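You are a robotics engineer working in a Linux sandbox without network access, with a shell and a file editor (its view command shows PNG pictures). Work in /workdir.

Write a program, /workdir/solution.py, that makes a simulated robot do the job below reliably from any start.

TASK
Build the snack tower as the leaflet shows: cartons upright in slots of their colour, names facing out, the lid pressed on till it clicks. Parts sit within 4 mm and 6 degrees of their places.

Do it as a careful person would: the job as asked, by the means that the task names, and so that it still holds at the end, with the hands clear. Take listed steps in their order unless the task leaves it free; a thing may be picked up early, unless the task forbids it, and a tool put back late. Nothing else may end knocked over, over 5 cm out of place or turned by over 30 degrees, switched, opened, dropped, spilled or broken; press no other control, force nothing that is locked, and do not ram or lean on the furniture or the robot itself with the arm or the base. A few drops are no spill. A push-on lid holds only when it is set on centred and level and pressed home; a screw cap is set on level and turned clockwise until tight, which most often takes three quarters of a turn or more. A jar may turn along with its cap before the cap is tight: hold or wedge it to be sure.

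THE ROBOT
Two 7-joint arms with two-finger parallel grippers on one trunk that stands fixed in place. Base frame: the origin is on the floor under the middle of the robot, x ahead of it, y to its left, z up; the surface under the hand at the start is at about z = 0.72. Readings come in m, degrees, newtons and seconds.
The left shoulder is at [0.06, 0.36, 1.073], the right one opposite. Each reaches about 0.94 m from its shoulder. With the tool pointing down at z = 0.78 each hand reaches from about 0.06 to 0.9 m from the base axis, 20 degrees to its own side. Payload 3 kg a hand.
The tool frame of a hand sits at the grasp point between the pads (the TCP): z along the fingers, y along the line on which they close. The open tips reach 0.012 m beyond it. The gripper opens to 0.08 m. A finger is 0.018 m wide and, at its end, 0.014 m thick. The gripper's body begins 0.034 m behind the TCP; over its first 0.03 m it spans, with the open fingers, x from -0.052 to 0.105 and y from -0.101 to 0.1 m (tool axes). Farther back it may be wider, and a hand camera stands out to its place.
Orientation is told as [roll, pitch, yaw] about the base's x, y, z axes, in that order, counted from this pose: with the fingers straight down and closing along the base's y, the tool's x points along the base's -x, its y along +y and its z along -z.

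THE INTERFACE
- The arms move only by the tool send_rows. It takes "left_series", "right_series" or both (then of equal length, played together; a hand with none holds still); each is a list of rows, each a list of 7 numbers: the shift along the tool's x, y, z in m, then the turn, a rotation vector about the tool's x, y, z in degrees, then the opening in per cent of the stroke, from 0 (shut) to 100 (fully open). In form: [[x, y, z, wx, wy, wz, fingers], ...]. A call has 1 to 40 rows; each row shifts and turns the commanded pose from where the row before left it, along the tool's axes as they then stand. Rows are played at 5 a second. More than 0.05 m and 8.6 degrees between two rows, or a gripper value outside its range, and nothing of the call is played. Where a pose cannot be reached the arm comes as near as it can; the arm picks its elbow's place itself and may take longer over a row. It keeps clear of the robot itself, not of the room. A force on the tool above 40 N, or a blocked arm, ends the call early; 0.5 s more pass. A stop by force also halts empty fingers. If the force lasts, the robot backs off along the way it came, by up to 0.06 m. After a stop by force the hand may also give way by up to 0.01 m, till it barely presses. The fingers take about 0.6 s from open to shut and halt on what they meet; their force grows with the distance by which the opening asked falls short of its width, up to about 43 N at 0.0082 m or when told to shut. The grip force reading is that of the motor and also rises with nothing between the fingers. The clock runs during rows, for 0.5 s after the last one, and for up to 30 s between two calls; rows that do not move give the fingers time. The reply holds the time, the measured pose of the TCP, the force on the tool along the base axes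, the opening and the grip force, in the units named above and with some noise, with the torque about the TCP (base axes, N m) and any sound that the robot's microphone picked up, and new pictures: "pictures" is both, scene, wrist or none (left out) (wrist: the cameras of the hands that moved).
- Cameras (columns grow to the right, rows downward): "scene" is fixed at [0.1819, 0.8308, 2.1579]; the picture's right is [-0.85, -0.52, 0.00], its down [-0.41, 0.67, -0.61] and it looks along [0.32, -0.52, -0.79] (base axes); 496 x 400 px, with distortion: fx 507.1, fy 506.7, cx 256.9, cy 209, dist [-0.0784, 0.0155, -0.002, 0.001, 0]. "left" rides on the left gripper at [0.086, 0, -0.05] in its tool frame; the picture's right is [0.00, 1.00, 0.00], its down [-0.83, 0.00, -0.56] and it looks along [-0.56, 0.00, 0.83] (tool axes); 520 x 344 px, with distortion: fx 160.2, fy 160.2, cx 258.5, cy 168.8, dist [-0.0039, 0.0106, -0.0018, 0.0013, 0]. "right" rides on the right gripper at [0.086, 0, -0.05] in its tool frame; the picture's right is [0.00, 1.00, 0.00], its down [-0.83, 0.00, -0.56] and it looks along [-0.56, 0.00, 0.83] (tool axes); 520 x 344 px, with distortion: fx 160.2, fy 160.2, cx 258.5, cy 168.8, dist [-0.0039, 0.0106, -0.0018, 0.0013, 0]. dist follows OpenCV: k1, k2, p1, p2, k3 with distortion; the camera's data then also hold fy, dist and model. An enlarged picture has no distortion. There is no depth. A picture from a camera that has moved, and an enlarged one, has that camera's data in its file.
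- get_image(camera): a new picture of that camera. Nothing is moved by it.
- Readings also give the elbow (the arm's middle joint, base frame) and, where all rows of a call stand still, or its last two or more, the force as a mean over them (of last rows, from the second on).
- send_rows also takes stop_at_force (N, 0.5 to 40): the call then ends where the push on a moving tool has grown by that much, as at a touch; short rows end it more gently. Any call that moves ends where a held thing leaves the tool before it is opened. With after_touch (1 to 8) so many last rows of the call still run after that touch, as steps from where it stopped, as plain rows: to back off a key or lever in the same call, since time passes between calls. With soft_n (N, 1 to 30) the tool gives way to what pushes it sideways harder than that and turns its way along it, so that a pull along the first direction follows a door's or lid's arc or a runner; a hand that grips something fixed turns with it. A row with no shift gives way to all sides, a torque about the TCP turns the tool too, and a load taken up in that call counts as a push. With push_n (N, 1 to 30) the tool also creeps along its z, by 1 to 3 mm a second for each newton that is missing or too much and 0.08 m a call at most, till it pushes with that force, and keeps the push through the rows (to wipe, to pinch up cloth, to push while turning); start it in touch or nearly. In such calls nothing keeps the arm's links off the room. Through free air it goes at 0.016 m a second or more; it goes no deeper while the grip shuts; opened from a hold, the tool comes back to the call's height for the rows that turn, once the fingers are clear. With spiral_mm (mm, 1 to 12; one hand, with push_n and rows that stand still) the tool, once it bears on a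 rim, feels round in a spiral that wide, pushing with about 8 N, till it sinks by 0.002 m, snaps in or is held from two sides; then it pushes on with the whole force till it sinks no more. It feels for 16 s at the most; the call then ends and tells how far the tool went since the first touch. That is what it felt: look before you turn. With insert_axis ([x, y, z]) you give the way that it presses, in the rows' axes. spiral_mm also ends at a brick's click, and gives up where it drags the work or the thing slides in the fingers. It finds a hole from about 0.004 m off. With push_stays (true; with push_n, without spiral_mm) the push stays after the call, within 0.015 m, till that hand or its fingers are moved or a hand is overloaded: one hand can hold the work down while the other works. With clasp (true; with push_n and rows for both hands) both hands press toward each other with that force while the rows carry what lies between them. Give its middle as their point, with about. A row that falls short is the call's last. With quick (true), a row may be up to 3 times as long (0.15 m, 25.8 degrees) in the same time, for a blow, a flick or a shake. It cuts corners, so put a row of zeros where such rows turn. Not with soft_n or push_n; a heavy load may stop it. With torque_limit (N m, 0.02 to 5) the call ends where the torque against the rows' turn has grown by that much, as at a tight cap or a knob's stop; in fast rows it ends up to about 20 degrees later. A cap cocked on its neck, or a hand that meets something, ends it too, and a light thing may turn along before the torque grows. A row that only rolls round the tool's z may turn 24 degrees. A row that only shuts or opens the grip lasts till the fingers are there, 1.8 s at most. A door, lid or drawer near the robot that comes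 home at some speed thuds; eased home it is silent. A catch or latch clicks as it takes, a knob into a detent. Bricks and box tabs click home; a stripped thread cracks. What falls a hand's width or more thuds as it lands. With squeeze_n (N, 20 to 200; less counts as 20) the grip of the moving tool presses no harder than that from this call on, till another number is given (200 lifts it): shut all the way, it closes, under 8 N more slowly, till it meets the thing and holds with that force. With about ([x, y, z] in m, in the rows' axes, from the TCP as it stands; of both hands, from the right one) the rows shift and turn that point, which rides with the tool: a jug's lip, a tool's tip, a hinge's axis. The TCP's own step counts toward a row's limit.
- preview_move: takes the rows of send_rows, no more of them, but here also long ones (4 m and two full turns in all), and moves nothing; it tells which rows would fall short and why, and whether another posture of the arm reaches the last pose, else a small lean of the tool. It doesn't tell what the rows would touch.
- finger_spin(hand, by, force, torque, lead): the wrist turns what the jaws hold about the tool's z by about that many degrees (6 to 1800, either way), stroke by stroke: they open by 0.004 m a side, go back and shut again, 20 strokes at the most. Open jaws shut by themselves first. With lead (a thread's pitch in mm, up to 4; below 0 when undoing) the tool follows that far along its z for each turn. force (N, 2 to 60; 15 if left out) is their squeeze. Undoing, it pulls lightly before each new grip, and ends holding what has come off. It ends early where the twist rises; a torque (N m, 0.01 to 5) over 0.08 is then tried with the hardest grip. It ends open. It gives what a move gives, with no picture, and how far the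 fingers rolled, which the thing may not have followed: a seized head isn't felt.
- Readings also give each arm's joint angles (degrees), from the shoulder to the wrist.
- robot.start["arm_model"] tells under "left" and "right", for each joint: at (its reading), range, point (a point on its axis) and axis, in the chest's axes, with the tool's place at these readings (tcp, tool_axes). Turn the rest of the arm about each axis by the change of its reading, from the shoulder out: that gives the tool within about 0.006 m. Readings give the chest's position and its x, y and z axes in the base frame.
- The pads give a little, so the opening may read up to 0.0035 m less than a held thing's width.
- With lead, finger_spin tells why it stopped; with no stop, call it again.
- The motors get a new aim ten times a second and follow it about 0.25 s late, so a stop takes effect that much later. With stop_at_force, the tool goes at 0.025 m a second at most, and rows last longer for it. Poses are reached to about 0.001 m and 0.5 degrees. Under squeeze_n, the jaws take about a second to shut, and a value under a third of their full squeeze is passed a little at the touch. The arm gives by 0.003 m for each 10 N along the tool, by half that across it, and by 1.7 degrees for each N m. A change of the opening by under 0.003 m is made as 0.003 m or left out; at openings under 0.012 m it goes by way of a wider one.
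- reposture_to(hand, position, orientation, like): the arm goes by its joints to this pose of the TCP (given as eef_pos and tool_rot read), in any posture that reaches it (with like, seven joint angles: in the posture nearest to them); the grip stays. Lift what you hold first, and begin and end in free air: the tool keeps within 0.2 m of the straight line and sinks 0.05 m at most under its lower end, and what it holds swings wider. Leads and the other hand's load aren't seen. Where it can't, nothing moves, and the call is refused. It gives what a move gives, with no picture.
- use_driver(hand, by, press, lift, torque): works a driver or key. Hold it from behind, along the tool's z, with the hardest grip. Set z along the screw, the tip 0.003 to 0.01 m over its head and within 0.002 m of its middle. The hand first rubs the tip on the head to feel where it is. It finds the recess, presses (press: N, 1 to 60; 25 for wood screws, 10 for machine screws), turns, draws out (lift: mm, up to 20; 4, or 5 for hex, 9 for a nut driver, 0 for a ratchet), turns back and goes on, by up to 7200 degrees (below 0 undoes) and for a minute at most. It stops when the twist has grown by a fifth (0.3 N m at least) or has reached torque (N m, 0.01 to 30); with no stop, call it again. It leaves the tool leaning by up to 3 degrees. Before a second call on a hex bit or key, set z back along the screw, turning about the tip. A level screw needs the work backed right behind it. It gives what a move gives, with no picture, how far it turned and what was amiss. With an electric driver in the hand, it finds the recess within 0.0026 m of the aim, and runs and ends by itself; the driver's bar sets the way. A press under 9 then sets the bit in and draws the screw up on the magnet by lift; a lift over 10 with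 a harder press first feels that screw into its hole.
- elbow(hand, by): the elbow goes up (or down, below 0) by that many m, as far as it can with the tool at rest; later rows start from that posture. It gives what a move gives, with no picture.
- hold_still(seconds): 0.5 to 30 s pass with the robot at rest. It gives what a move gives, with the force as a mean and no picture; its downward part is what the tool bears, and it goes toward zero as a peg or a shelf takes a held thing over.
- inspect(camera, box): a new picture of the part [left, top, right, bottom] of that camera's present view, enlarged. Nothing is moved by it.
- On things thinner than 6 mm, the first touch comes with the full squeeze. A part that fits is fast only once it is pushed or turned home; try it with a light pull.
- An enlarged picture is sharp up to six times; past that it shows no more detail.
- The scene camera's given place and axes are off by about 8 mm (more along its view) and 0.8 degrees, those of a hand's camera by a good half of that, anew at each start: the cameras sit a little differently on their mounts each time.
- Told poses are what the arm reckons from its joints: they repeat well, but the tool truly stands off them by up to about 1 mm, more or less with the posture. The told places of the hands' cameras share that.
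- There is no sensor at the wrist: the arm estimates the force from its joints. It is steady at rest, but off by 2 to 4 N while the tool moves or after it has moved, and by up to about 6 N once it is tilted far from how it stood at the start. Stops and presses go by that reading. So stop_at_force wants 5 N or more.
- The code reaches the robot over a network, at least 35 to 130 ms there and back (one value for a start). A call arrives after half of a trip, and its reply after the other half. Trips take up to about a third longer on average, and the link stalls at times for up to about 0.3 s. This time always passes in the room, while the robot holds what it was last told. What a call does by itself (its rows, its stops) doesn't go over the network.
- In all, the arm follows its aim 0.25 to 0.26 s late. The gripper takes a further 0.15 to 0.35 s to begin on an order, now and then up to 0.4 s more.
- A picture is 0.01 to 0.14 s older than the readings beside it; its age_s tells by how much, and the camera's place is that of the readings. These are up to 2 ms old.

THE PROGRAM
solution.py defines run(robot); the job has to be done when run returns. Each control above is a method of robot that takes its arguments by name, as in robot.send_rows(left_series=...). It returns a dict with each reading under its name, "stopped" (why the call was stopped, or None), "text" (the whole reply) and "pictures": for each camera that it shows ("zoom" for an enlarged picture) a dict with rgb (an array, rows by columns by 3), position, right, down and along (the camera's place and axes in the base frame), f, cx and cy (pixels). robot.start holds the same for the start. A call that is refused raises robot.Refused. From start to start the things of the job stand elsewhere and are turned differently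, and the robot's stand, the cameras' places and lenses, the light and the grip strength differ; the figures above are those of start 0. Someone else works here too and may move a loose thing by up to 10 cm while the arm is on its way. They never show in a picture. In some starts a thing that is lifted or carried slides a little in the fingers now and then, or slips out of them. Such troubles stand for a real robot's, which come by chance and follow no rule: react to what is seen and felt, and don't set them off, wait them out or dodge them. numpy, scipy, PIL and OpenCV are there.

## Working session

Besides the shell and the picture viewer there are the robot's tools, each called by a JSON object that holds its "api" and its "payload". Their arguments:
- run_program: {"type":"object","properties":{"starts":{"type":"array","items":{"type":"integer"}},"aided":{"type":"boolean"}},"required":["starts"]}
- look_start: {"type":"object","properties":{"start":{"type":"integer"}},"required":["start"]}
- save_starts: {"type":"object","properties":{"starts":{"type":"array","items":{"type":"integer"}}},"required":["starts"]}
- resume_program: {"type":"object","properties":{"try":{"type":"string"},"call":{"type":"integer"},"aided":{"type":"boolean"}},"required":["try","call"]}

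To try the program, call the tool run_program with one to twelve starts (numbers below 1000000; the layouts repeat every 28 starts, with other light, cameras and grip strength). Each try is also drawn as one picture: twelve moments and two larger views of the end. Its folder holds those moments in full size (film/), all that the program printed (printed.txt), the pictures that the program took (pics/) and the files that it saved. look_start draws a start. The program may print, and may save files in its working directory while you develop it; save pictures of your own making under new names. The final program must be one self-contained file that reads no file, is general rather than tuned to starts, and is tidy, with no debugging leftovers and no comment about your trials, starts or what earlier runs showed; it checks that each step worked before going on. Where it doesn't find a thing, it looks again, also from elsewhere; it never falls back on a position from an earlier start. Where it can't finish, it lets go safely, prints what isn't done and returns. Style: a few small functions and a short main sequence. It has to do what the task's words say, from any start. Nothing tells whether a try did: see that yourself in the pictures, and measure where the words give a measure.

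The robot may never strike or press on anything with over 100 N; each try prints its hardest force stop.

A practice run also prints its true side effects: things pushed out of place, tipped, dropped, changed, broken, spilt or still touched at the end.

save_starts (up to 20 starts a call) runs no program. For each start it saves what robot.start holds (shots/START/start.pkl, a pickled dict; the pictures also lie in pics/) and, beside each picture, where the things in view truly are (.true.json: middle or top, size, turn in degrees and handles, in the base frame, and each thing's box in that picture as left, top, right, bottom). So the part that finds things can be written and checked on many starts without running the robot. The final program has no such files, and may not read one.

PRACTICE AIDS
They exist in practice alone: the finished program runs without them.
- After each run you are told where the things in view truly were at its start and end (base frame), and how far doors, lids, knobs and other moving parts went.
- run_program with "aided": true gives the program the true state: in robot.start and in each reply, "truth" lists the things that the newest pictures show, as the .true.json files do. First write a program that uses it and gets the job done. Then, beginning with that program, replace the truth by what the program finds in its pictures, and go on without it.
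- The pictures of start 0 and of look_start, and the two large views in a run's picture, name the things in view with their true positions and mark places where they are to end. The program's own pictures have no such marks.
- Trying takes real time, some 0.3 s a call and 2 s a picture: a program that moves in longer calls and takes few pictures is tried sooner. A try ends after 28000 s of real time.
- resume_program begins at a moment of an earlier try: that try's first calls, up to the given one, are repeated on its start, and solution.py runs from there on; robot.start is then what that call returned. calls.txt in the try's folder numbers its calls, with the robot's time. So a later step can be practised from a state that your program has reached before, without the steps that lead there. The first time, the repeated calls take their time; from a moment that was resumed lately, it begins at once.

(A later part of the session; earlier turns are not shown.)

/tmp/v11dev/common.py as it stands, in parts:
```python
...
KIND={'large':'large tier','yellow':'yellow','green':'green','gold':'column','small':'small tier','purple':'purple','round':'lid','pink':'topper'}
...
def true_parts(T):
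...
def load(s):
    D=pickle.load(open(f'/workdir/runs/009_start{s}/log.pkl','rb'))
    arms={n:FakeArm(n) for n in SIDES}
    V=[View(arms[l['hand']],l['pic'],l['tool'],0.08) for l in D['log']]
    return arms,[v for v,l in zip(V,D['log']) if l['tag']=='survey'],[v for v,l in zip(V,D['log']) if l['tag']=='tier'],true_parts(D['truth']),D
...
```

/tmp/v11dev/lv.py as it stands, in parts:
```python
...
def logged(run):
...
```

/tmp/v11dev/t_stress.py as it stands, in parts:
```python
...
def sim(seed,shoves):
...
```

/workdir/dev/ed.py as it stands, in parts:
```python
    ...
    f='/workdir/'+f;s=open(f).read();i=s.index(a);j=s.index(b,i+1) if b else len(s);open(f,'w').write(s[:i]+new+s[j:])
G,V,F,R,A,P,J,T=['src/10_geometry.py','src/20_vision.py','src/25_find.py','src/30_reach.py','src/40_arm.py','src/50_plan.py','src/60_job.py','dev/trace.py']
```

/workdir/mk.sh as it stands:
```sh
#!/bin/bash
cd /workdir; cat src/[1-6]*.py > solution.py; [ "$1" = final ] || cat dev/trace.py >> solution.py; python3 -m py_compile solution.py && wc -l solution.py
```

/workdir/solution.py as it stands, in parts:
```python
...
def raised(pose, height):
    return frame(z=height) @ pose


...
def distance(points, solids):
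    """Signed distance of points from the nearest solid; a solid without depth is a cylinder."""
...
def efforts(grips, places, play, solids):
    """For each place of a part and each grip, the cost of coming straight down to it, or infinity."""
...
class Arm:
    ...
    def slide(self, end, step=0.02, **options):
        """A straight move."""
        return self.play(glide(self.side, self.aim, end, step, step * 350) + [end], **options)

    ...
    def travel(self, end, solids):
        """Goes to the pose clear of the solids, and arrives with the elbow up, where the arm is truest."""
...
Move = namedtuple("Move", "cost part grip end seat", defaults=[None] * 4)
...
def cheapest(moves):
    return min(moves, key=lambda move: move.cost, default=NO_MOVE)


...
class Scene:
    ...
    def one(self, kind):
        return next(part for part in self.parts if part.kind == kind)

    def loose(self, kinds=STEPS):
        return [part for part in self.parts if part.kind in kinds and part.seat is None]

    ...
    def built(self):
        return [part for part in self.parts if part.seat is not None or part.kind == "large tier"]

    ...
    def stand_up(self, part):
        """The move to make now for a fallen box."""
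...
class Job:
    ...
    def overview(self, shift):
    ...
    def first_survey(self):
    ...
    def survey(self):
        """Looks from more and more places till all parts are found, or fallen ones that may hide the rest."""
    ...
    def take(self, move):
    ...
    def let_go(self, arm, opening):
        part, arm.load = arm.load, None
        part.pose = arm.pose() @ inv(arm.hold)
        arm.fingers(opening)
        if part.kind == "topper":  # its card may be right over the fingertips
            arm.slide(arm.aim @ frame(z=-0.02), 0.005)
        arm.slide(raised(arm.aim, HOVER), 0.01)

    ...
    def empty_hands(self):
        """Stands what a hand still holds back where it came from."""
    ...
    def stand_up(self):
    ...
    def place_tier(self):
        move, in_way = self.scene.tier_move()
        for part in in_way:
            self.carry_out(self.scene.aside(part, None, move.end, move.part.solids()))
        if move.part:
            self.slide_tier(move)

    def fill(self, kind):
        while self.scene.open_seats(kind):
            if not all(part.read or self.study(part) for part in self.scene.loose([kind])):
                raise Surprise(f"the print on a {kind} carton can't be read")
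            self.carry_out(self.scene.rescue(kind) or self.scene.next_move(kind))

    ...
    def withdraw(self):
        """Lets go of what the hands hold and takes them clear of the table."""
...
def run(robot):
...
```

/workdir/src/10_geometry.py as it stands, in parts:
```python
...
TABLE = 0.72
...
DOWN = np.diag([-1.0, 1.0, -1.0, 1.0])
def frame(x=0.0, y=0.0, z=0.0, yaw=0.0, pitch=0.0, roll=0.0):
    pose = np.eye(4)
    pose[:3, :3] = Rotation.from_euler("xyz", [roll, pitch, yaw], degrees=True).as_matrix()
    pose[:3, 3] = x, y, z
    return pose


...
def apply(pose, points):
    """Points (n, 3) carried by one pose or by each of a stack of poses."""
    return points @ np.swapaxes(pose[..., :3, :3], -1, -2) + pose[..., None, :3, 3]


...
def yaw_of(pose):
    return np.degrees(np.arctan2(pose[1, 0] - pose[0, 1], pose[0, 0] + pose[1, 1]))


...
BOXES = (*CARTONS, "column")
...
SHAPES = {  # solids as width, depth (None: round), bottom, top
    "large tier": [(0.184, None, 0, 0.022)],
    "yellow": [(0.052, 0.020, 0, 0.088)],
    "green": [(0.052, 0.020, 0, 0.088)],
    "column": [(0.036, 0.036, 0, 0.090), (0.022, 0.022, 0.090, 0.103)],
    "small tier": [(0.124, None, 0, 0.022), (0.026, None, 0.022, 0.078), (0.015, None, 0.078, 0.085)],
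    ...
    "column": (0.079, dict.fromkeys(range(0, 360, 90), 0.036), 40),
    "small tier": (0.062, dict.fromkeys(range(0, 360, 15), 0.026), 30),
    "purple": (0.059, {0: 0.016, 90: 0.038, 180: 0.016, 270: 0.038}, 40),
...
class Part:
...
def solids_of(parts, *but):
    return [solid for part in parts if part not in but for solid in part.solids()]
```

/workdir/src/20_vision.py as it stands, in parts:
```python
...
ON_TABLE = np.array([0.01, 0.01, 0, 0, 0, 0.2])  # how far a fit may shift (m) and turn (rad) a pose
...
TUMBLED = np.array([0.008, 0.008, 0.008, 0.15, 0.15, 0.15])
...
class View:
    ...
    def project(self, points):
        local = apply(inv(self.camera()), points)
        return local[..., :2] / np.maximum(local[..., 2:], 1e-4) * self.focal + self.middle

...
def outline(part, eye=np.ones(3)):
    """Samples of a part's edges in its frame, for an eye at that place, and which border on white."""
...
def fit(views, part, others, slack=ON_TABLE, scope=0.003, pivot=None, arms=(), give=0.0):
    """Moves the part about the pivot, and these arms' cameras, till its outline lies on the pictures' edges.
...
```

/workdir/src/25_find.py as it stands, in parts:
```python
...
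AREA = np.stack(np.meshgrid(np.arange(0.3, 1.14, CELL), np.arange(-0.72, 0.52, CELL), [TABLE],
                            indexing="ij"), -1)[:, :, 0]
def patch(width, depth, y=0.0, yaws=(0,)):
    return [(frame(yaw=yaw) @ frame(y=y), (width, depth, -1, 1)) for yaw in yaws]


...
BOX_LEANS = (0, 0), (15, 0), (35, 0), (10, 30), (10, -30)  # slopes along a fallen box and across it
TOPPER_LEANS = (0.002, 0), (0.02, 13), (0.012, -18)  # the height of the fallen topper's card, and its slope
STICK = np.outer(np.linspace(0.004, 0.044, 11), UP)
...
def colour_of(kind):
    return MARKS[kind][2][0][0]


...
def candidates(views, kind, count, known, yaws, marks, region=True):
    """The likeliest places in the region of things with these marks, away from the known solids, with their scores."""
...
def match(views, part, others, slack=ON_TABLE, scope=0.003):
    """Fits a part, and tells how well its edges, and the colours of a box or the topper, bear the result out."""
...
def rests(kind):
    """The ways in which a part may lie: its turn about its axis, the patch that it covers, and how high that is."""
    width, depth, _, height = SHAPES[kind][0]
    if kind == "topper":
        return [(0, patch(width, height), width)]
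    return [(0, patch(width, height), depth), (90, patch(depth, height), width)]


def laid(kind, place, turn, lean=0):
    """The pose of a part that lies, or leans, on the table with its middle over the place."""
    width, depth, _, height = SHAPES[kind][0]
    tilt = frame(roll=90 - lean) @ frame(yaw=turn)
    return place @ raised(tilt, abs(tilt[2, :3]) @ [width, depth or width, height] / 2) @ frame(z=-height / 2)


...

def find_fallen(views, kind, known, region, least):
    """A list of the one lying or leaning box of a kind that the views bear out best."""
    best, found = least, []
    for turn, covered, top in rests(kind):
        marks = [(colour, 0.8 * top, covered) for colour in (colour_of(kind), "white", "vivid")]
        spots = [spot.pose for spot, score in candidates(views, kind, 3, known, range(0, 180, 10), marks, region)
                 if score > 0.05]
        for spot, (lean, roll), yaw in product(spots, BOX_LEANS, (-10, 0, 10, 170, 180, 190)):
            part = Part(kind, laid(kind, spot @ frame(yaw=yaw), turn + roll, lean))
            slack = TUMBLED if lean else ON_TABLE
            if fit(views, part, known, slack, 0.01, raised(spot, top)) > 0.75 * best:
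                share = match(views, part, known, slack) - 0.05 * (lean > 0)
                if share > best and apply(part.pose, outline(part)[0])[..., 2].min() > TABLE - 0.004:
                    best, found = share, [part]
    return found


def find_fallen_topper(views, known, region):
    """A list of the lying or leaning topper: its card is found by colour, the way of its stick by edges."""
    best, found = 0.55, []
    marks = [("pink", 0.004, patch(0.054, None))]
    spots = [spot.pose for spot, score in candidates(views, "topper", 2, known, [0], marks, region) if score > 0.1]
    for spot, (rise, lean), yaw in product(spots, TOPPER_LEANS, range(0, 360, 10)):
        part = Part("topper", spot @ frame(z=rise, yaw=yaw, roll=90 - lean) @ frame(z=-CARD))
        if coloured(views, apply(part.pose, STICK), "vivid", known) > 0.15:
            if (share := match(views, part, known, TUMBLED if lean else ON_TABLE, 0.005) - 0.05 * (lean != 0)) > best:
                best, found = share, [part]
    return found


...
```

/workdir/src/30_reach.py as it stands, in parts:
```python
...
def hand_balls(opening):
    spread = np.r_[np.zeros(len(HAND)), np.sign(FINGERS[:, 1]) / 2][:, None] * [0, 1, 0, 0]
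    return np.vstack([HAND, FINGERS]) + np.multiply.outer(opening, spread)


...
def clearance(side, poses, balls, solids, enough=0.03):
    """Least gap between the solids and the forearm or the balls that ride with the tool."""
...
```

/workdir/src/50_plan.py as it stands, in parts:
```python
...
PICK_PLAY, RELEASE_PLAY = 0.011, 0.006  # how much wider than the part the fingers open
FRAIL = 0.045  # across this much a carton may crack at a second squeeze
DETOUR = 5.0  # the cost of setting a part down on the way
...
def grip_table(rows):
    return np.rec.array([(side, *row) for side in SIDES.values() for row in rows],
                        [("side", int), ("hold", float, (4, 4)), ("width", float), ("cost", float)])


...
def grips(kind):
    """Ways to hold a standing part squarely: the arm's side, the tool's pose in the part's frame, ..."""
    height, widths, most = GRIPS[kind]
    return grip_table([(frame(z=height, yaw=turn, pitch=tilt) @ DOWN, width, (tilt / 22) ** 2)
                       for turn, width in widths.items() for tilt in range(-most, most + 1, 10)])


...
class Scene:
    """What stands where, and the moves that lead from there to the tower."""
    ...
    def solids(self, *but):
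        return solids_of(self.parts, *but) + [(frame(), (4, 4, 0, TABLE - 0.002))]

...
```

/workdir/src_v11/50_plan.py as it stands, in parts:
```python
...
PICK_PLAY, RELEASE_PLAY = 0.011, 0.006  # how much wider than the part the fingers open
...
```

```bash
cd /workdir && cat dev/common.py | head -30; cat > dev/t_wide.py <<'EOF'
from t_stress import *
import t_stress,common
pen=float(sys.argv[1])
for k in('yellow','green'):
    g=grips(k);g.cost[g.width>.05]+=pen
rec=[]
nm=Scene.next_move
def nm2(self,kind):
    m=nm(self,kind)
    if m.part and m.part.kind in('yellow','green'):
        gaps=[clearance(m.grip.side,(p@m.grip.hold)[None],hand_balls(m.grip.width+play),self.solids(m.part),.02)[0] for p,play in((m.part.pose,PICK_PLAY),(m.end,RELEASE_PLAY))]
        rec.append((m.grip.width>.05,m.seat is None,np.degrees(np.arccos(min(1,-m.grip.hold[2,2]))),min(gaps)*1000))
    return m
Scene.next_move=nm2
outs=[sim(s,0) for s in range(28)]
r=np.array(rec,float)
print(pen,'moves',len(r),'wide',r[:,0].sum(),'aside',r[:,1].sum(),'tilt>=30',(r[:,2]>25).sum(),'tilt40',(r[:,2]>35).sum(),'gap<6',(r[:,3]<6).sum(),'gap<3',(r[:,3]<3).sum(),'drags',sum('DRAG' in ' '.join(o) for o in outs),'asides',sum(' '.join(o).count('ASIDE') for o in outs),'fails',sum('FAIL' in ' '.join(o) for o in outs))
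EOF
cd dev; export OMP_NUM_THREADS=1; (python3 t_wide.py 0; python3 t_wide.py 2) & (python3 t_wide.py 1; python3 t_wide.py 3); wait
```

```text
import pickle,glob,sys,time
for f in sorted(glob.glob('/workdir/src/[1-5]*.py')): exec(compile(open(f).read(),f,'exec'))
KIND={'large':'large tier','yellow':'yellow','green':'green','gold':'column','small':'small tier','purple':'purple','round':'lid','pink':'topper'}
STARTS=[1,2,3,5,6,7,8,9,10,11,12,13]
class FakeArm:
    def __init__(s,n): s.name=n;s.mount=np.eye(4);s.side=SIDES[n];s.grey=np.ones(3)
def true_parts(T):
    P=[]
    for t in T:
        k=KIND.get(t['name'].split()[0])
        if not k: continue
        p=frame(*t['centre'][:2],t['centre'][2]-t['size'][2]/2 if t['centre'][2]>0.775 else TABLE,t['yaw'])
        if k=='large tier': p=p@frame(y=0.009)
        P.append(Part(k,p))
    return P
def load(s):
    D=pickle.load(open(f'/workdir/runs/009_start{s}/log.pkl','rb'))
    arms={n:FakeArm(n) for n in SIDES}
    V=[View(arms[l['hand']],l['pic'],l['tool'],0.08) for l in D['log']]
    return arms,[v for v,l in zip(V,D['log']) if l['tag']=='survey'],[v for v,l in zip(V,D['log']) if l['tag']=='tier'],true_parts(D['truth']),D
def overlay(view,parts,scale=2,others=None):
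    im=cv2.resize(view.rgb[...,::-1].astype(np.uint8),None,fx=scale,fy=scale,interpolation=cv2.INTER_CUBIC)
    for p in parts:
        if p.kind=='leaflet': continue
        S=apply(p.pose,outline(p,(inv(p.pose)@view.camera())[:3,3])[0][:,0])
        S=S[view.shows(S,solids_of(parts) if others is None else others+p.solids())]
        for u in view.project(S): cv2.circle(im,tuple(np.round((u+.5)*scale-.5).astype(int)),1,(0,0,255),-1)
    return im
COL={'yellow':(0,200,255),'green':(0,140,0),'purple':(200,60,160),'column':(0,120,180),'topper':(150,100,255),'rack':(0,0,255)}
def draw(parts,scale=620,label=''):
0.0 moves 174 wide 47.0 aside 6.0 tilt>=30 5 tilt40 2 gap<6 0 gap<3 0 drags 12 asides 31 fails 0
1.0 moves 174 wide 15.0 aside 6.0 tilt>=30 5 tilt40 2 gap<6 0 gap<3 0 drags 12 asides 31 fails 0
2.0 moves 174 wide 12.0 aside 6.0 tilt>=30 5 tilt40 2 gap<6 1 gap<3 0 drags 12 asides 31 fails 0
3.0 moves 174 wide 9.0 aside 6.0 tilt>=30 7 tilt40 2 gap<6 2 gap<3 1 drags 12 asides 31 fails 0
```

```bash
cd /workdir && python3 - <<'EOF'
import re
p='src/50_plan.py';s=open(p).read()
s=s.replace('FRAIL = 0.045  # across this much a carton may crack at a second squeeze','FRAIL = 0.045  # gripped across this much, a carton is easily crushed')
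s=s.replace('''    return grip_table([(frame(z=height, yaw=turn, pitch=tilt) @ DOWN, width, (tilt / 22) ** 2)
''','''    return grip_table([(frame(z=height, yaw=turn, pitch=tilt) @ DOWN, width, (tilt / 22) ** 2 + 1.5 * (width > FRAIL))
''')
open(p,'w').write(s)
p='src/10_geometry.py';s=open(p).read()
s=s.replace('''    "small tier": (0.062, dict.fromkeys(range(0, 360, 15), 0.026), 30),''','''    "small tier": (0.062, dict.fromkeys(range(0, 360, 15), 0.026), 50),''')
open(p,'w').write(s)
EOF
cat dev/h65.py dev/r12.py; cat > dev/leans.py <<'EOF'
import pickle,glob,numpy as np
for f in sorted(glob.glob('/workdir/runs/*/log.pkl')):
    try: D=pickle.load(open(f,'rb'));V=D['views']
    except Exception: continue
    seen={}
    for i,v in enumerate(V):
        for t in v.get('truth') or []:
            if t['name'].split()[0] in('yellow','green','purple','gold') and 4<(t.get('tilt') or 0)%180<86 and t['centre'][2]<.78 and v['tool'][2,3]>1:
                seen.setdefault((t['name'].split()[0],tuple(np.round(t['centre'],2)),t['tilt']),[]).append(i)
    for k,v in seen.items():
        if len(v)>=4: print(f.split('/')[-2],k[0],np.array(k[1]),k[2],v[0],v[-1])
EOF
python3 dev/leans.py
```

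```text
from lv import *
def scene(run,call):
    V=logged(run);first=[v for v in V if v.parts][0].parts;v=[v for v in V if v.call>call][0]
    sc=Scene(first);sc.parts=v.parts
    for p in sc.parts: p.read=True
    return sc
if __name__=='__main__':
  ims=[]
  for run,call in(('065_start2',65),('065_start2',89),('065_start7',291),('065_start7',325)):
    sc=scene(run,call);p=sc.fallen()[0];w=grips_for(p);e=efforts(w,[p.pose],PICK_PLAY,sc.solids(p))[0];e0=efforts(w,[p.pose],PICK_PLAY,sc.solids(*sc.loose(ORDER[:-1])))[0]
    print(run,call,'take',np.sort(e)[:3].round(1),'alone',np.sort(e0)[:5].round(1),'press',efforts(presses(p),[p.pose],0,sc.solids(p)).min().round(1),[(n,round(getattr(sc,n)(p).cost,1)) for n in('aside','turn_round','drag','unblock')])
    ims.append(draw(sc.parts))
  cv2.imwrite('/workdir/o.png',np.vstack([np.hstack(ims[:2]),np.hstack(ims[2:])]))
from fallen_data import *
for run,V,W,T in cases():
    if run not in sys.argv: continue
    parts=list(W[-1].parts)
    for t in sorted(T,key=lambda t:-t['size'][1]):
        k=KIND[t['name'].split()[0]]
        if k=='topper': continue
        t0=time.time();K=solids_of(parts);F=find_fallen(W,k,K,cv2.convexHull(np.float32([(.4,-.6),(.4,.4),(1,.4),(1,-.6)])),.72);parts+=F
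        s='%s %s z%.3f tilt %s %.0fs'%(run,k,t['centre'][2],t['tilt'],time.time()-t0)
        for p in F:
            c=apply(p.pose,np.array([[0,0,SHAPES[k][-1][3]/2]]))[0]
            e=min([c-t['centre'] for t in T if KIND[t['name'].split()[0]]==k],key=np.linalg.norm)
            s+=' slopes %s err %s %.2f'%(np.degrees(np.arcsin(p.pose[2,:3].clip(-1,1))).round(),(e*1000).round(),match(W,copy(p),K))
        print(s,flush=True)
022_start0 green [0.65 0.14 0.75] 53 21 28
022_start12 green [0.72 0.24 0.74] 81 21 28
026_start59 green [0.66 0.05 0.74] 81 32 39
032_start64 green [0.58 0.09 0.76] 75 15 38
032_start67 yellow [ 0.73 -0.15  0.74] 81 42 86
032_start67 purple [ 0.76 -0.15  0.78] 9 63 86
067_start21 green [ 0.64 -0.17  0.76] 77 77 84
067_start23 yellow [0.72 0.21 0.77] 41 83 156
```

```bash
cd /workdir/dev && cat lv.py fallen_data.py; cat > s23.py <<'EOF'
from lv import *
V=logged('067_start23');W=V[83:91]
ims=[]
for v in W:
    u=v.project(np.array([[.72,.21,.77]]))[0].astype(int)
    im=cv2.copyMakeBorder(v.rgb[...,::-1].astype(np.uint8),200,200,200,200,0);u=np.clip(u,0,np.array(v.rgb.shape[1::-1]))
    ims.append(cv2.resize(im[u[1]+130:u[1]+270,u[0]+130:u[0]+270],None,fx=2,fy=2,interpolation=cv2.INTER_CUBIC))
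cv2.imwrite('/workdir/o.png',np.vstack([np.hstack(ims[:4]),np.hstack(ims[4:])]))
print([t for t in W[0].truth if t.get('tilt',0)>5])
EOF
python3 s23.py
```

```text
# load logged views
from common import *
def logged(run):
    D=pickle.load(open(f'/workdir/runs/{run}/log.pkl','rb'))
    arms={n:FakeArm(n) for n in SIDES}
    for n in arms: arms[n].mount=D['mount'][n];arms[n].grey=D['grey'][n]
    V=[]
    for v in D['views']:
        t=v['told'];rgb=cv2.imdecode(v['rgb'],1)
        pic=dict(rgb=rgb,f=v['focal'],cx=v['middle'][0],cy=v['middle'][1],position=t[:3,3],right=t[:3,0],down=t[:3,1],along=t[:3,2])
        w=View(arms[v['arm']],pic,v['tool'],v['gap']);w.tool=v['tool'];w.gap=v['gap'];w.truth=v['truth'];w.call=v['call']
        w.parts=[]
        for k,p,s in v['parts']:
            q=Part(k,p);q.seat=s;w.parts.append(q)
        V.append(w)
    return V
if __name__=='__main__':
    V=logged(sys.argv[1]);sc=float(sys.argv[2]);ims=[]
    for i in sys.argv[3:]:
        v=V[int(i)];im=overlay(v,v.parts,sc);cv2.putText(im,i,(5,20),0,.7,(255,0,0),2);ims.append(im)
    n=1 if len(ims)==1 else 2
    while len(ims)%n: ims.append(ims[0]*0)
    cv2.imwrite('/workdir/o.png',np.vstack([np.hstack(ims[i:i+n]) for i in range(0,len(ims),n)]))
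from lv import *
def cases():
    for run,idx in(('022_start0',range(21,29)),('022_start3',range(21,29)),('022_start12',range(21,29)),('022_start10',range(21,29)),('025_start32',None),('021_start29',None)):
        V=logged(run)
        if idx is None: idx=range(len(V)-24,len(V)-16)
        W=[V[i] for i in idx]
        T={}
        for v in W:
            for t in v.truth:
                if t['name'].split()[0] in KIND and (t.get('tilt') or 0)>5: T[t['name'],tuple(t['centre'])]=t
        yield run,V,W,list(T.values())
if __name__=='__main__':
    ims=[]
    for run,V,W,T in cases():
        print(run,len(V),[(v.arm.name[0],round(v.tool[2,3],2)) for v in W],[(t['name'].split()[0],t['centre'],t['tilt']) for t in T])
        for v in W:
            b=cv2.cvtColor(cv2.GaussianBlur(v.rgb/np.float32(v.arm.grey),(0,0),.6),cv2.COLOR_RGB2HSV)
            v.masks['any']=np.float32((b[...,1]>.15)|(b[...,2]>1.35))
        m=votes(W,'any',.015,solids_of(W[-1].parts))
        im=cv2.cvtColor(np.uint8(m*255),cv2.COLOR_GRAY2BGR)
        for t in T: cv2.circle(im,(int((t['centre'][1]+.72)/CELL),int((t['centre'][0]-.3)/CELL)),2,(0,0,255),-1)
        ims.append(im[30:240,60:400])
    cv2.imwrite('/workdir/o.png',np.vstack([np.hstack(ims[:3]),np.hstack(ims[3:])]))
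[{'name': 'yellow wafer carton', 'centre': [0.717, 0.212, 0.768], 'size': [0.052, 0.02, 0.088], 'yaw': -168.0, 'tilt': 41, 'foot_top_z': [0.719, 0.818]}]
```

View /workdir/o.png

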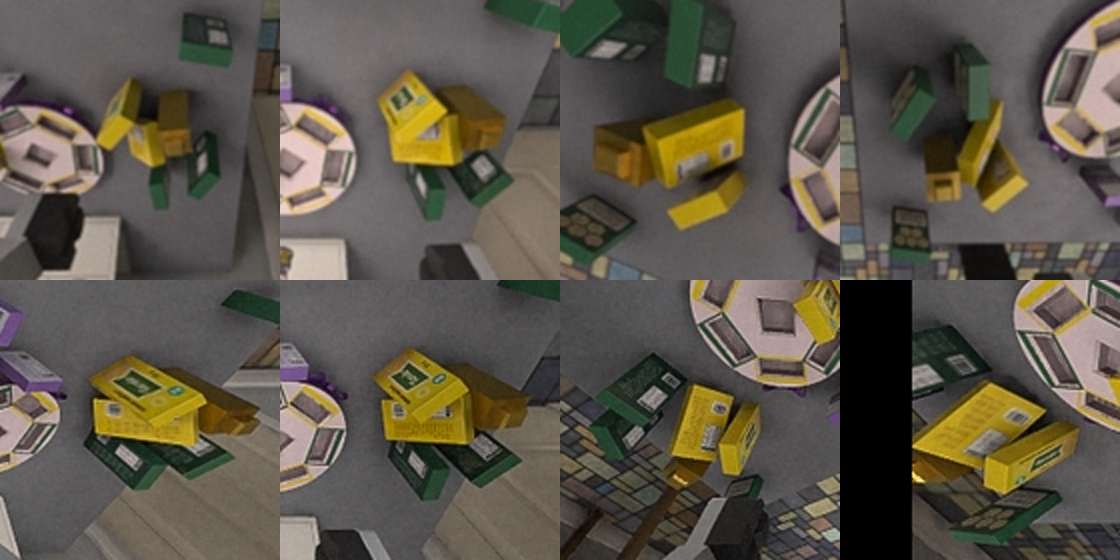

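```bash
cd /workdir && cp -r src src_v12a && python3 - <<'EOF'
p='src/25_find.py';s=open(p).read()
old=s[s.index('def find_fallen(views'):s.index('def find_fallen_topper')]
new='''def rough_falls(views, kind, known, region):
    """Poses in which a box may lie or lean, to go by the colours in the views, each with its slope."""
    width, depth, _, height = SHAPES[kind][0]
    cuts = [(covered, 0.8 * top, [(0, turn + roll, lean) for lean, roll in BOX_LEANS])
            for turn, covered, top in rests(kind)]
    cuts.append((patch(width, depth), height / 2, [(turn, turn, lean) for turn in (0, 90) for lean in STEEP_LEANS]))
    for covered, level, slants in cuts:
        marks = [(colour, level, covered) for colour in (colour_of(kind), "white", "vivid")]
        spots = [spot.pose for spot, score in candidates(views, kind, 3, known, range(0, 180, 10), marks, region)
                 if score > 0.05]
        for spot, (heading, turn, lean), yaw in product(spots, slants, (-10, 0, 10, 170, 180, 190)):
            yield laid(kind, spot @ frame(yaw=heading + yaw), turn, lean), lean


def find_fallen(views, kind, known, region, least):
    """A list of the one lying or leaning box of a kind that the views bear out best."""
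    best, found = least, []
    for pose, lean in rough_falls(views, kind, known, region):
        part, slack = Part(kind, pose), TUMBLED if lean else ON_TABLE
        rim = outline(part)[0][:, 0]
        if fit(views, part, known, slack, 0.01, frame(*apply(pose, rim).mean(0))) > 0.75 * best:
            share = match(views, part, known, slack) - 0.05 * (lean > 0)
            if share > best and part.pose[2, 2] < 0.99 and apply(part.pose, rim)[:, 2].min() > TABLE - 0.004:
                best, found = share, [part]
    return found


'''
s=s.replace(old,new)
s=s.replace('''TOPPER_LEANS =''','''STEEP_LEANS = 45, 60, 75  # of a box that a taller neighbour props up
TOPPER_LEANS =''')
open(p,'w').write(s)
EOF
cd dev; cat > r14.py <<'EOF'
from lv import *
CASES=[('067_start23',83),('067_start23',91),('022_start0',21),('022_start12',21),('022_start3',21),('022_start10',21),('026_start59',32),('032_start64',15),('032_start67',42),('067_start21',77)]
def check(run,i0):
    V=logged(run);W=V[i0:i0+8];T={}
    for v in W:
        for t in v.truth:
            if t['name'].split()[0] in KIND: T[t['name'],tuple(np.round(t['centre'],2))]=t
    T=list(T.values());down=[t for t in T if (t.get('tilt') or 0)>5]
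    parts=true_parts([t for t in T if t not in down])+[p for p in W[-1].parts if p.kind in('rack','leaflet','stand')]
    for t in sorted(down,key=lambda t:-t['size'][1]):
        k=KIND[t['name'].split()[0]]
        if k not in BOXES: continue
        t0=time.time();K=solids_of(parts);F=find_fallen(W,k,K,(abs(AREA[...,1]+.08)<.5)&(abs(AREA[...,0]-.7)<.32),.72);parts+=F
        s='%s %s z%.3f tilt %s %.0fs'%(run,k,t['centre'][2],t['tilt'],time.time()-t0)
        for p in F:
            c=apply(p.pose,np.array([[0,0,SHAPES[k][-1][3]/2]]))[0]
            u=min([t for t in T if KIND[t['name'].split()[0]]==k],key=lambda t:np.linalg.norm(c-t['centre']))
            s+=' tilt %.0f/%s err %s %.2f'%(np.degrees(np.arccos(abs(p.pose[2,2]))),u['tilt'],((c-u['centre'])*1000).round(),match(W,copy(p),K))
        print(s,flush=True)
if __name__=='__main__':
    for c in eval(sys.argv[1]): check(*c)
EOF
export OMP_NUM_THREADS=1; python3 r14.py "CASES[::2]" > r14a.txt & python3 r14.py "CASES[1::2]" > r14b.txt; wait; cat r14a.txt r14b.txt
```

```text
Still running in the background as job /tmp/bash_jobs.1000/fc3e5b55cc02 (pid 7946).
```

```bash
cd /workdir/dev; cat r14a.txt r14b.txt; cat mkprop.py; top -bn1 | head -12
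```

```text
067_start23 yellow z0.768 tilt 41 108s tilt 86/0 err [  2.  38. -12.] 0.78
022_start0 column z0.738 tilt 90 80s tilt 90/90 err [-1. -1.  0.] 0.88
022_start0 green z0.753 tilt 53 69s tilt 52/53 err [ 0. -1. -1.] 0.88
022_start0 purple z0.739 tilt 90 71s tilt 90/90 err [-1. -1.  0.] 0.91
022_start3 column z0.738 tilt 90 84s tilt 90/90 err [-0.  0.  0.] 0.92
022_start3 green z0.730 tilt 90 71s tilt 90/90 err [ 0. -0.  0.] 0.95
022_start3 yellow z0.730 tilt 90 64s tilt 90/90 err [ 0. -0.  0.] 0.94
067_start23 yellow z0.768 tilt 41 100s
022_start12 column z0.760 tilt 90 105s tilt 90/90 err [-10.   9.  -0.] 0.83
022_start12 yellow z0.739 tilt 90 85s tilt 89/90 err [-1.  0. -2.] 0.90
022_start12 green z0.739 tilt 81 77s tilt 80/81 err [ 1.  1. -0.] 0.93
022_start12 purple z0.728 tilt 90 65s tilt 90/90 err [-1.  1.  0.] 0.96
022_start12 purple z0.728 tilt 90 60s tilt 90/90 err [-1.  2.  0.] 0.94
# builds a practice program that lays a carton on the large tier's rim and lets the job recover it
import subprocess,sys
subprocess.run('/workdir/mk.sh')
open('/workdir/solution.py','a').write('''
def _run(robot):
    job=_T['job']=Job(robot);job.first_survey();sc=job.scene
    rng=np.random.default_rng(int(robot.start['left_eef_pos'][0]*1e4));tier=sc.one('large tier')
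    for kind in rng.permutation(CARTONS)[:%s]:
        kind=str(kind);w,d,_,h=SHAPES[kind][0];ends=[]
        for a in range(0,360,10):
            for flip in(90,-90):
                for turn in(0,180):
                    e=laid(kind,tier.pose@frame(yaw=a)@frame(y=-(.092+w/2-.009),yaw=flip+rng.normal(0,5)),turn)
                    if 45<a<315 and distance(apply(e,outline(Part(kind,e))[0][:,0]),solids_of(sc.parts,tier)).min()>.012 and e[0,3]<.8: ends.append(raised(e,.034))
        ways=grip_table([(frame(z=h-.012,yaw=t,pitch=p)@DOWN,w,0) for t in(90,270) for p in(-55,-45,45,55)]);best=[]
        for p in sc.loose([kind]):
            c=efforts(ways,[p.pose],PICK_PLAY,sc.solids(p))+efforts(ways,ends,PICK_PLAY,sc.solids(p))+rng.random((len(ends),1))*6
            e,k=np.unravel_index(c.argmin(),c.shape);best.append(Move(c.min(),p,ways[k],ends[e]))
        m=cheapest(best)
        if m.cost>45: print('no staging',kind);continue
        try:
            arm=job.take(m);arm.travel(m.end@arm.hold,job.solids(m.part));job.let_go(arm,w+.012)
        except Surprise as e: print('staging:',e)
        n=job.moves
        for attempt in range(5):
            try:
                job.empty_hands();job.survey()
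                if not attempt:
                    robot.get_image(camera='scene');print(kind,'lies',[(t['centre'],t.get('tilt')) for t in robot.truth if kind in t['name'] and t['centre'][2]<.75],[np.degrees(np.arcsin(p.pose[2,:3].clip(-1,1))).round() for p in sc.fallen()])
                job.stand_up();print('  stood up, moves',job.moves-n);break
            except Surprise as e: print('  again:',e)
            except Stuck as e: print('  stuck:',e);job.withdraw();return
    job.withdraw()
'''%sys.argv[1])
top - 11:03:03 up  5:32,  0 users,  load average: 2.09, 1.97, 1.47
Tasks: 83 total, 3 running, 80 sleep, 0 d-sleep, 0 stopped, 0 zombie
%Cpu(s):100.0 us,  0.0 sy,  0.0 ni,  0.0 id,  0.0 wa,  0.0 hi,  0.0 si,  0.0 st 
MiB Mem :   3984.7 total,   3099.8 free,    737.4 used,    386.8 buff/cache     
MiB Swap:      0.0 total,      0.0 free,      0.0 used.   3247.3 avail Mem 

  PID USER      PR  NI    VIRT    RES    SHR S  %CPU  %MEM     TIME+ COMMAND
 7951 agent     20   0  631048 256576  50528 R  99.1   6.3   9:39.49 python3.13
 7952 agent     20   0  631236 256860  50624 R  99.1   6.3   9:38.12 python3.13
    1 root      10 -10   66288  13684   9952 S   0.0   0.3   1:30.63 process_a+
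    2 root      20   0       0      0      0 S   0.0   0.0   0:00.01 kthreadd
    3 root      20   0       0      0      0 S   0.0   0.0   0:00.00 pool_work+
```

```bash
cd /workdir/dev; pkill -f r14.py; cat > s23b.py <<'EOF'
from r14 import *
V=logged('067_start23');W=V[83:91];T={}
for v in W:
    for t in v.truth:
        if t['name'].split()[0] in KIND: T[t['name'],tuple(np.round(t['centre'],2))]=t
T=list(T.values());down=[t for t in T if (t.get('tilt') or 0)>5]
parts=true_parts([t for t in T if t not in down])+[p for p in W[-1].parts if p.kind in('rack','leaflet','stand')]
print([(p.kind,p.pose[:3,3].round(3)) for p in parts if p.kind in('yellow','column')])
K=solids_of(parts);k='yellow';R=(abs(AREA[...,1]+.08)<.5)&(abs(AREA[...,0]-.7)<.32)
for lev in(.044,.06,.075):
  for cols in(('yellow','white','vivid'),('yellow',)):
    print(lev,cols,[(s.pose[:2,3].round(3),round(yaw_of(s.pose)),round(sc,2)) for s,sc in candidates(W,k,3,K,range(0,180,10),[(c,lev,patch(.052,.02)) for c in cols],R)])
res=[]
for yaw in range(0,360,15):
    pose=laid(k,frame(.717,.212,TABLE,yaw),90,49);p=Part(k,pose);r=fit(W,p,K,TUMBLED,.01,frame(.717,.212,.768));res.append((r,yaw,p))
for r,yaw,p in sorted(res,key=lambda x:-x[0])[:4]: print(round(r,2),yaw,match(W,p,K,TUMBLED),apply(p.pose,np.array([[0,0,.044]])).round(3),np.degrees(np.arcsin(p.pose[2,:3])).round(),apply(p.pose,outline(p)[0])[...,2].min())
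EOF
OMP_NUM_THREADS=1 python3 s23b.py
```

```text
[('yellow', array([ 0.765, -0.013,  0.72 ])), ('yellow', array([0.673, 0.187, 0.72 ])), ('column', array([0.685, 0.256, 0.72 ]))]
0.044 ('yellow', 'white', 'vivid') [(array([0.738, 0.21 ]), 120, np.float64(0.24)), (array([0.66 , 0.249]), 80, np.float64(0.21)), (array([0.66 , 0.174]), 140, np.float64(0.15))]
0.044 ('yellow',) [(array([0.729, 0.201]), 0, np.float64(0.42)), (array([0.66 , 0.246]), 90, np.float64(0.3)), (array([0.726, 0.225]), 0, np.float64(0.23))]
0.06 ('yellow', 'white', 'vivid') [(array([0.723, 0.219]), 150, np.float64(0.22)), (array([0.66 , 0.252]), 70, np.float64(0.16)), (array([0.669, 0.168]), 150, np.float64(0.15))]
0.06 ('yellow',) [(array([0.72 , 0.222]), 150, np.float64(0.4)), (array([0.66 , 0.249]), 70, np.float64(0.23)), (array([ 1.005, -0.498]), 120, np.float64(0.22))]
0.075 ('yellow', 'white', 'vivid') [(array([0.705, 0.231]), 0, np.float64(0.26)), (array([ 0.402, -0.009]), 0, np.float64(0.19)), (array([0.723, 0.207]), 90, np.float64(0.18))]
0.075 ('yellow',) [(array([0.705, 0.228]), 0, np.float64(0.49)), (array([0.723, 0.204]), 90, np.float64(0.28)), (array([0.675, 0.162]), 120, np.float64(0.25))]
0.73 240 0.7336122733612274 [[0.715 0.208 0.77 ]] [ 37. -11.  51.] 0.7190431251119291
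0.71 255 0.6998535871156661 [[0.716 0.207 0.772]] [ 33. -15.  53.] 0.7204045811089691
0.7 225 0.7253218884120172 [[0.715 0.209 0.77 ]] [ 38. -10.  51.] 0.7184602625587039
0.69 270 0.7114568599717115 [[0.717 0.207 0.772]] [34. -2. 56.] 0.7202516954878582
```

```bash
cd /workdir && python3 - <<'EOF'
p='src/25_find.py';s=open(p).read()
s=s.replace('''    cuts.append((patch(width, depth), height / 2, [(turn, turn, lean) for turn in (0, 90) for lean in STEEP_LEANS]))''','''    cuts.append((patch(width, depth), 0.65 * height, [(turn, turn, lean) for turn in (0, 90) for lean in STEEP_LEANS]))''')
open(p,'w').write(s)
EOF
cat > dev/mklean.py <<'EOF'
# builds a practice program that leans cartons on taller things, and looks at them from the survey's places
import subprocess,sys
subprocess.run('/workdir/mk.sh')
open('/workdir/solution.py','a').write('''
RECOVER=%s
def _run(robot):
    job=_T['job']=Job(robot);job.first_survey();sc=job.scene
    rng=np.random.default_rng(int(robot.start['left_eef_pos'][0]*1e4));job.place_tier();job.fill('yellow') if rng.random()<.5 else 0
    for kind in [k for k in map(str,rng.permutation(['yellow','green','purple','green'])) if sc.loose([k])][:3]:
        w,d,_,h=SHAPES[kind][0];ends=[];rim=outline(Part(kind,frame()))[0][:,0]
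        face=np.array([(x*w/2,y*d/2,z*h) for x in np.linspace(-1,1,9) for y in(-1,0,1) for z in np.linspace(0,1,15)]);rim=np.vstack([rim,face])
        for _ in range(150):
            sup=rng.choice([sc.one('column')]+sc.built()[1:2]+sc.built()[2:]);a=yaw_of(sup.pose)+90*rng.integers(4)+rng.normal(0,10);turn=rng.choice([0,180,0,180,90,270]);lean=rng.uniform(38,55 if turn%%180 else 72)
            for far in np.arange(.11,0,-.001):
                e=raised(laid(kind,frame(*sup.pose[:2,3],TABLE,a)@frame(y=far),turn,lean),.001);P=apply(e,rim)
                if distance(P,sup.solids()).min()<.003: break
            if distance(P,solids_of(sc.parts,sup)).min()>.002 and e[0,3]<.82: ends.append(e)
        ways=grip_table([(frame(z=h-.012,yaw=t,pitch=p)@DOWN,w if t%%180 else d,0) for t in(0,90,180,270) for p in range(-50,51,10)]);best=[]
        if not ends: print('no ends',kind);continue
        for p in sc.loose([kind]):
            if p.pose[2,2]<.99: continue
            c=efforts(ways,[p.pose],PICK_PLAY,sc.solids(p))+efforts(ways,ends,PICK_PLAY,sc.solids(p))+rng.random((len(ends),1))*10
            e,k=np.unravel_index(c.argmin(),c.shape);best.append(Move(c.min(),p,ways[k],ends[e]))
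        m=cheapest(best)
        if m.cost>45: print('no staging',kind);continue
        try:
            arm=job.take(m);arm.travel(raised(m.end@arm.hold,.03),job.solids(m.part));arm.slide(m.end@arm.hold,.005,stop_at_force=6);job.let_go(arm,m.grip.width+.011)
        except Surprise as e: print('staging:',e);job.empty_hands();break
        if not RECOVER: continue
        n=job.moves
        for attempt in range(5):
            try:
                job.empty_hands();job.survey()
                if not attempt:
                    robot.get_image(camera='scene');print(kind,'lies',[(t['centre'],t.get('tilt')) for t in robot.truth if kind in t['name'] and t.get('tilt',0)>4],[np.degrees(np.arcsin(p.pose[2,:3].clip(-1,1))).round() for p in sc.loose(BOXES) if p.pose[2,2]<.99])
                job.stand_up();print('  stood up, moves',job.moves-n);break
            except Surprise as e: print('  again:',e)
            except Stuck as e: print('  stuck:',e);job.withdraw();return
    if not RECOVER: job.overview(0);job.overview(.08)
    job.withdraw();robot.get_image(camera='scene');print([(t['name'][:6],t['centre'],t.get('tilt')) for t in robot.truth if t.get('tilt',0)>4])
'''%sys.argv[1])
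EOF
python3 dev/mklean.py 0
```

```text
1699 solution.py
```

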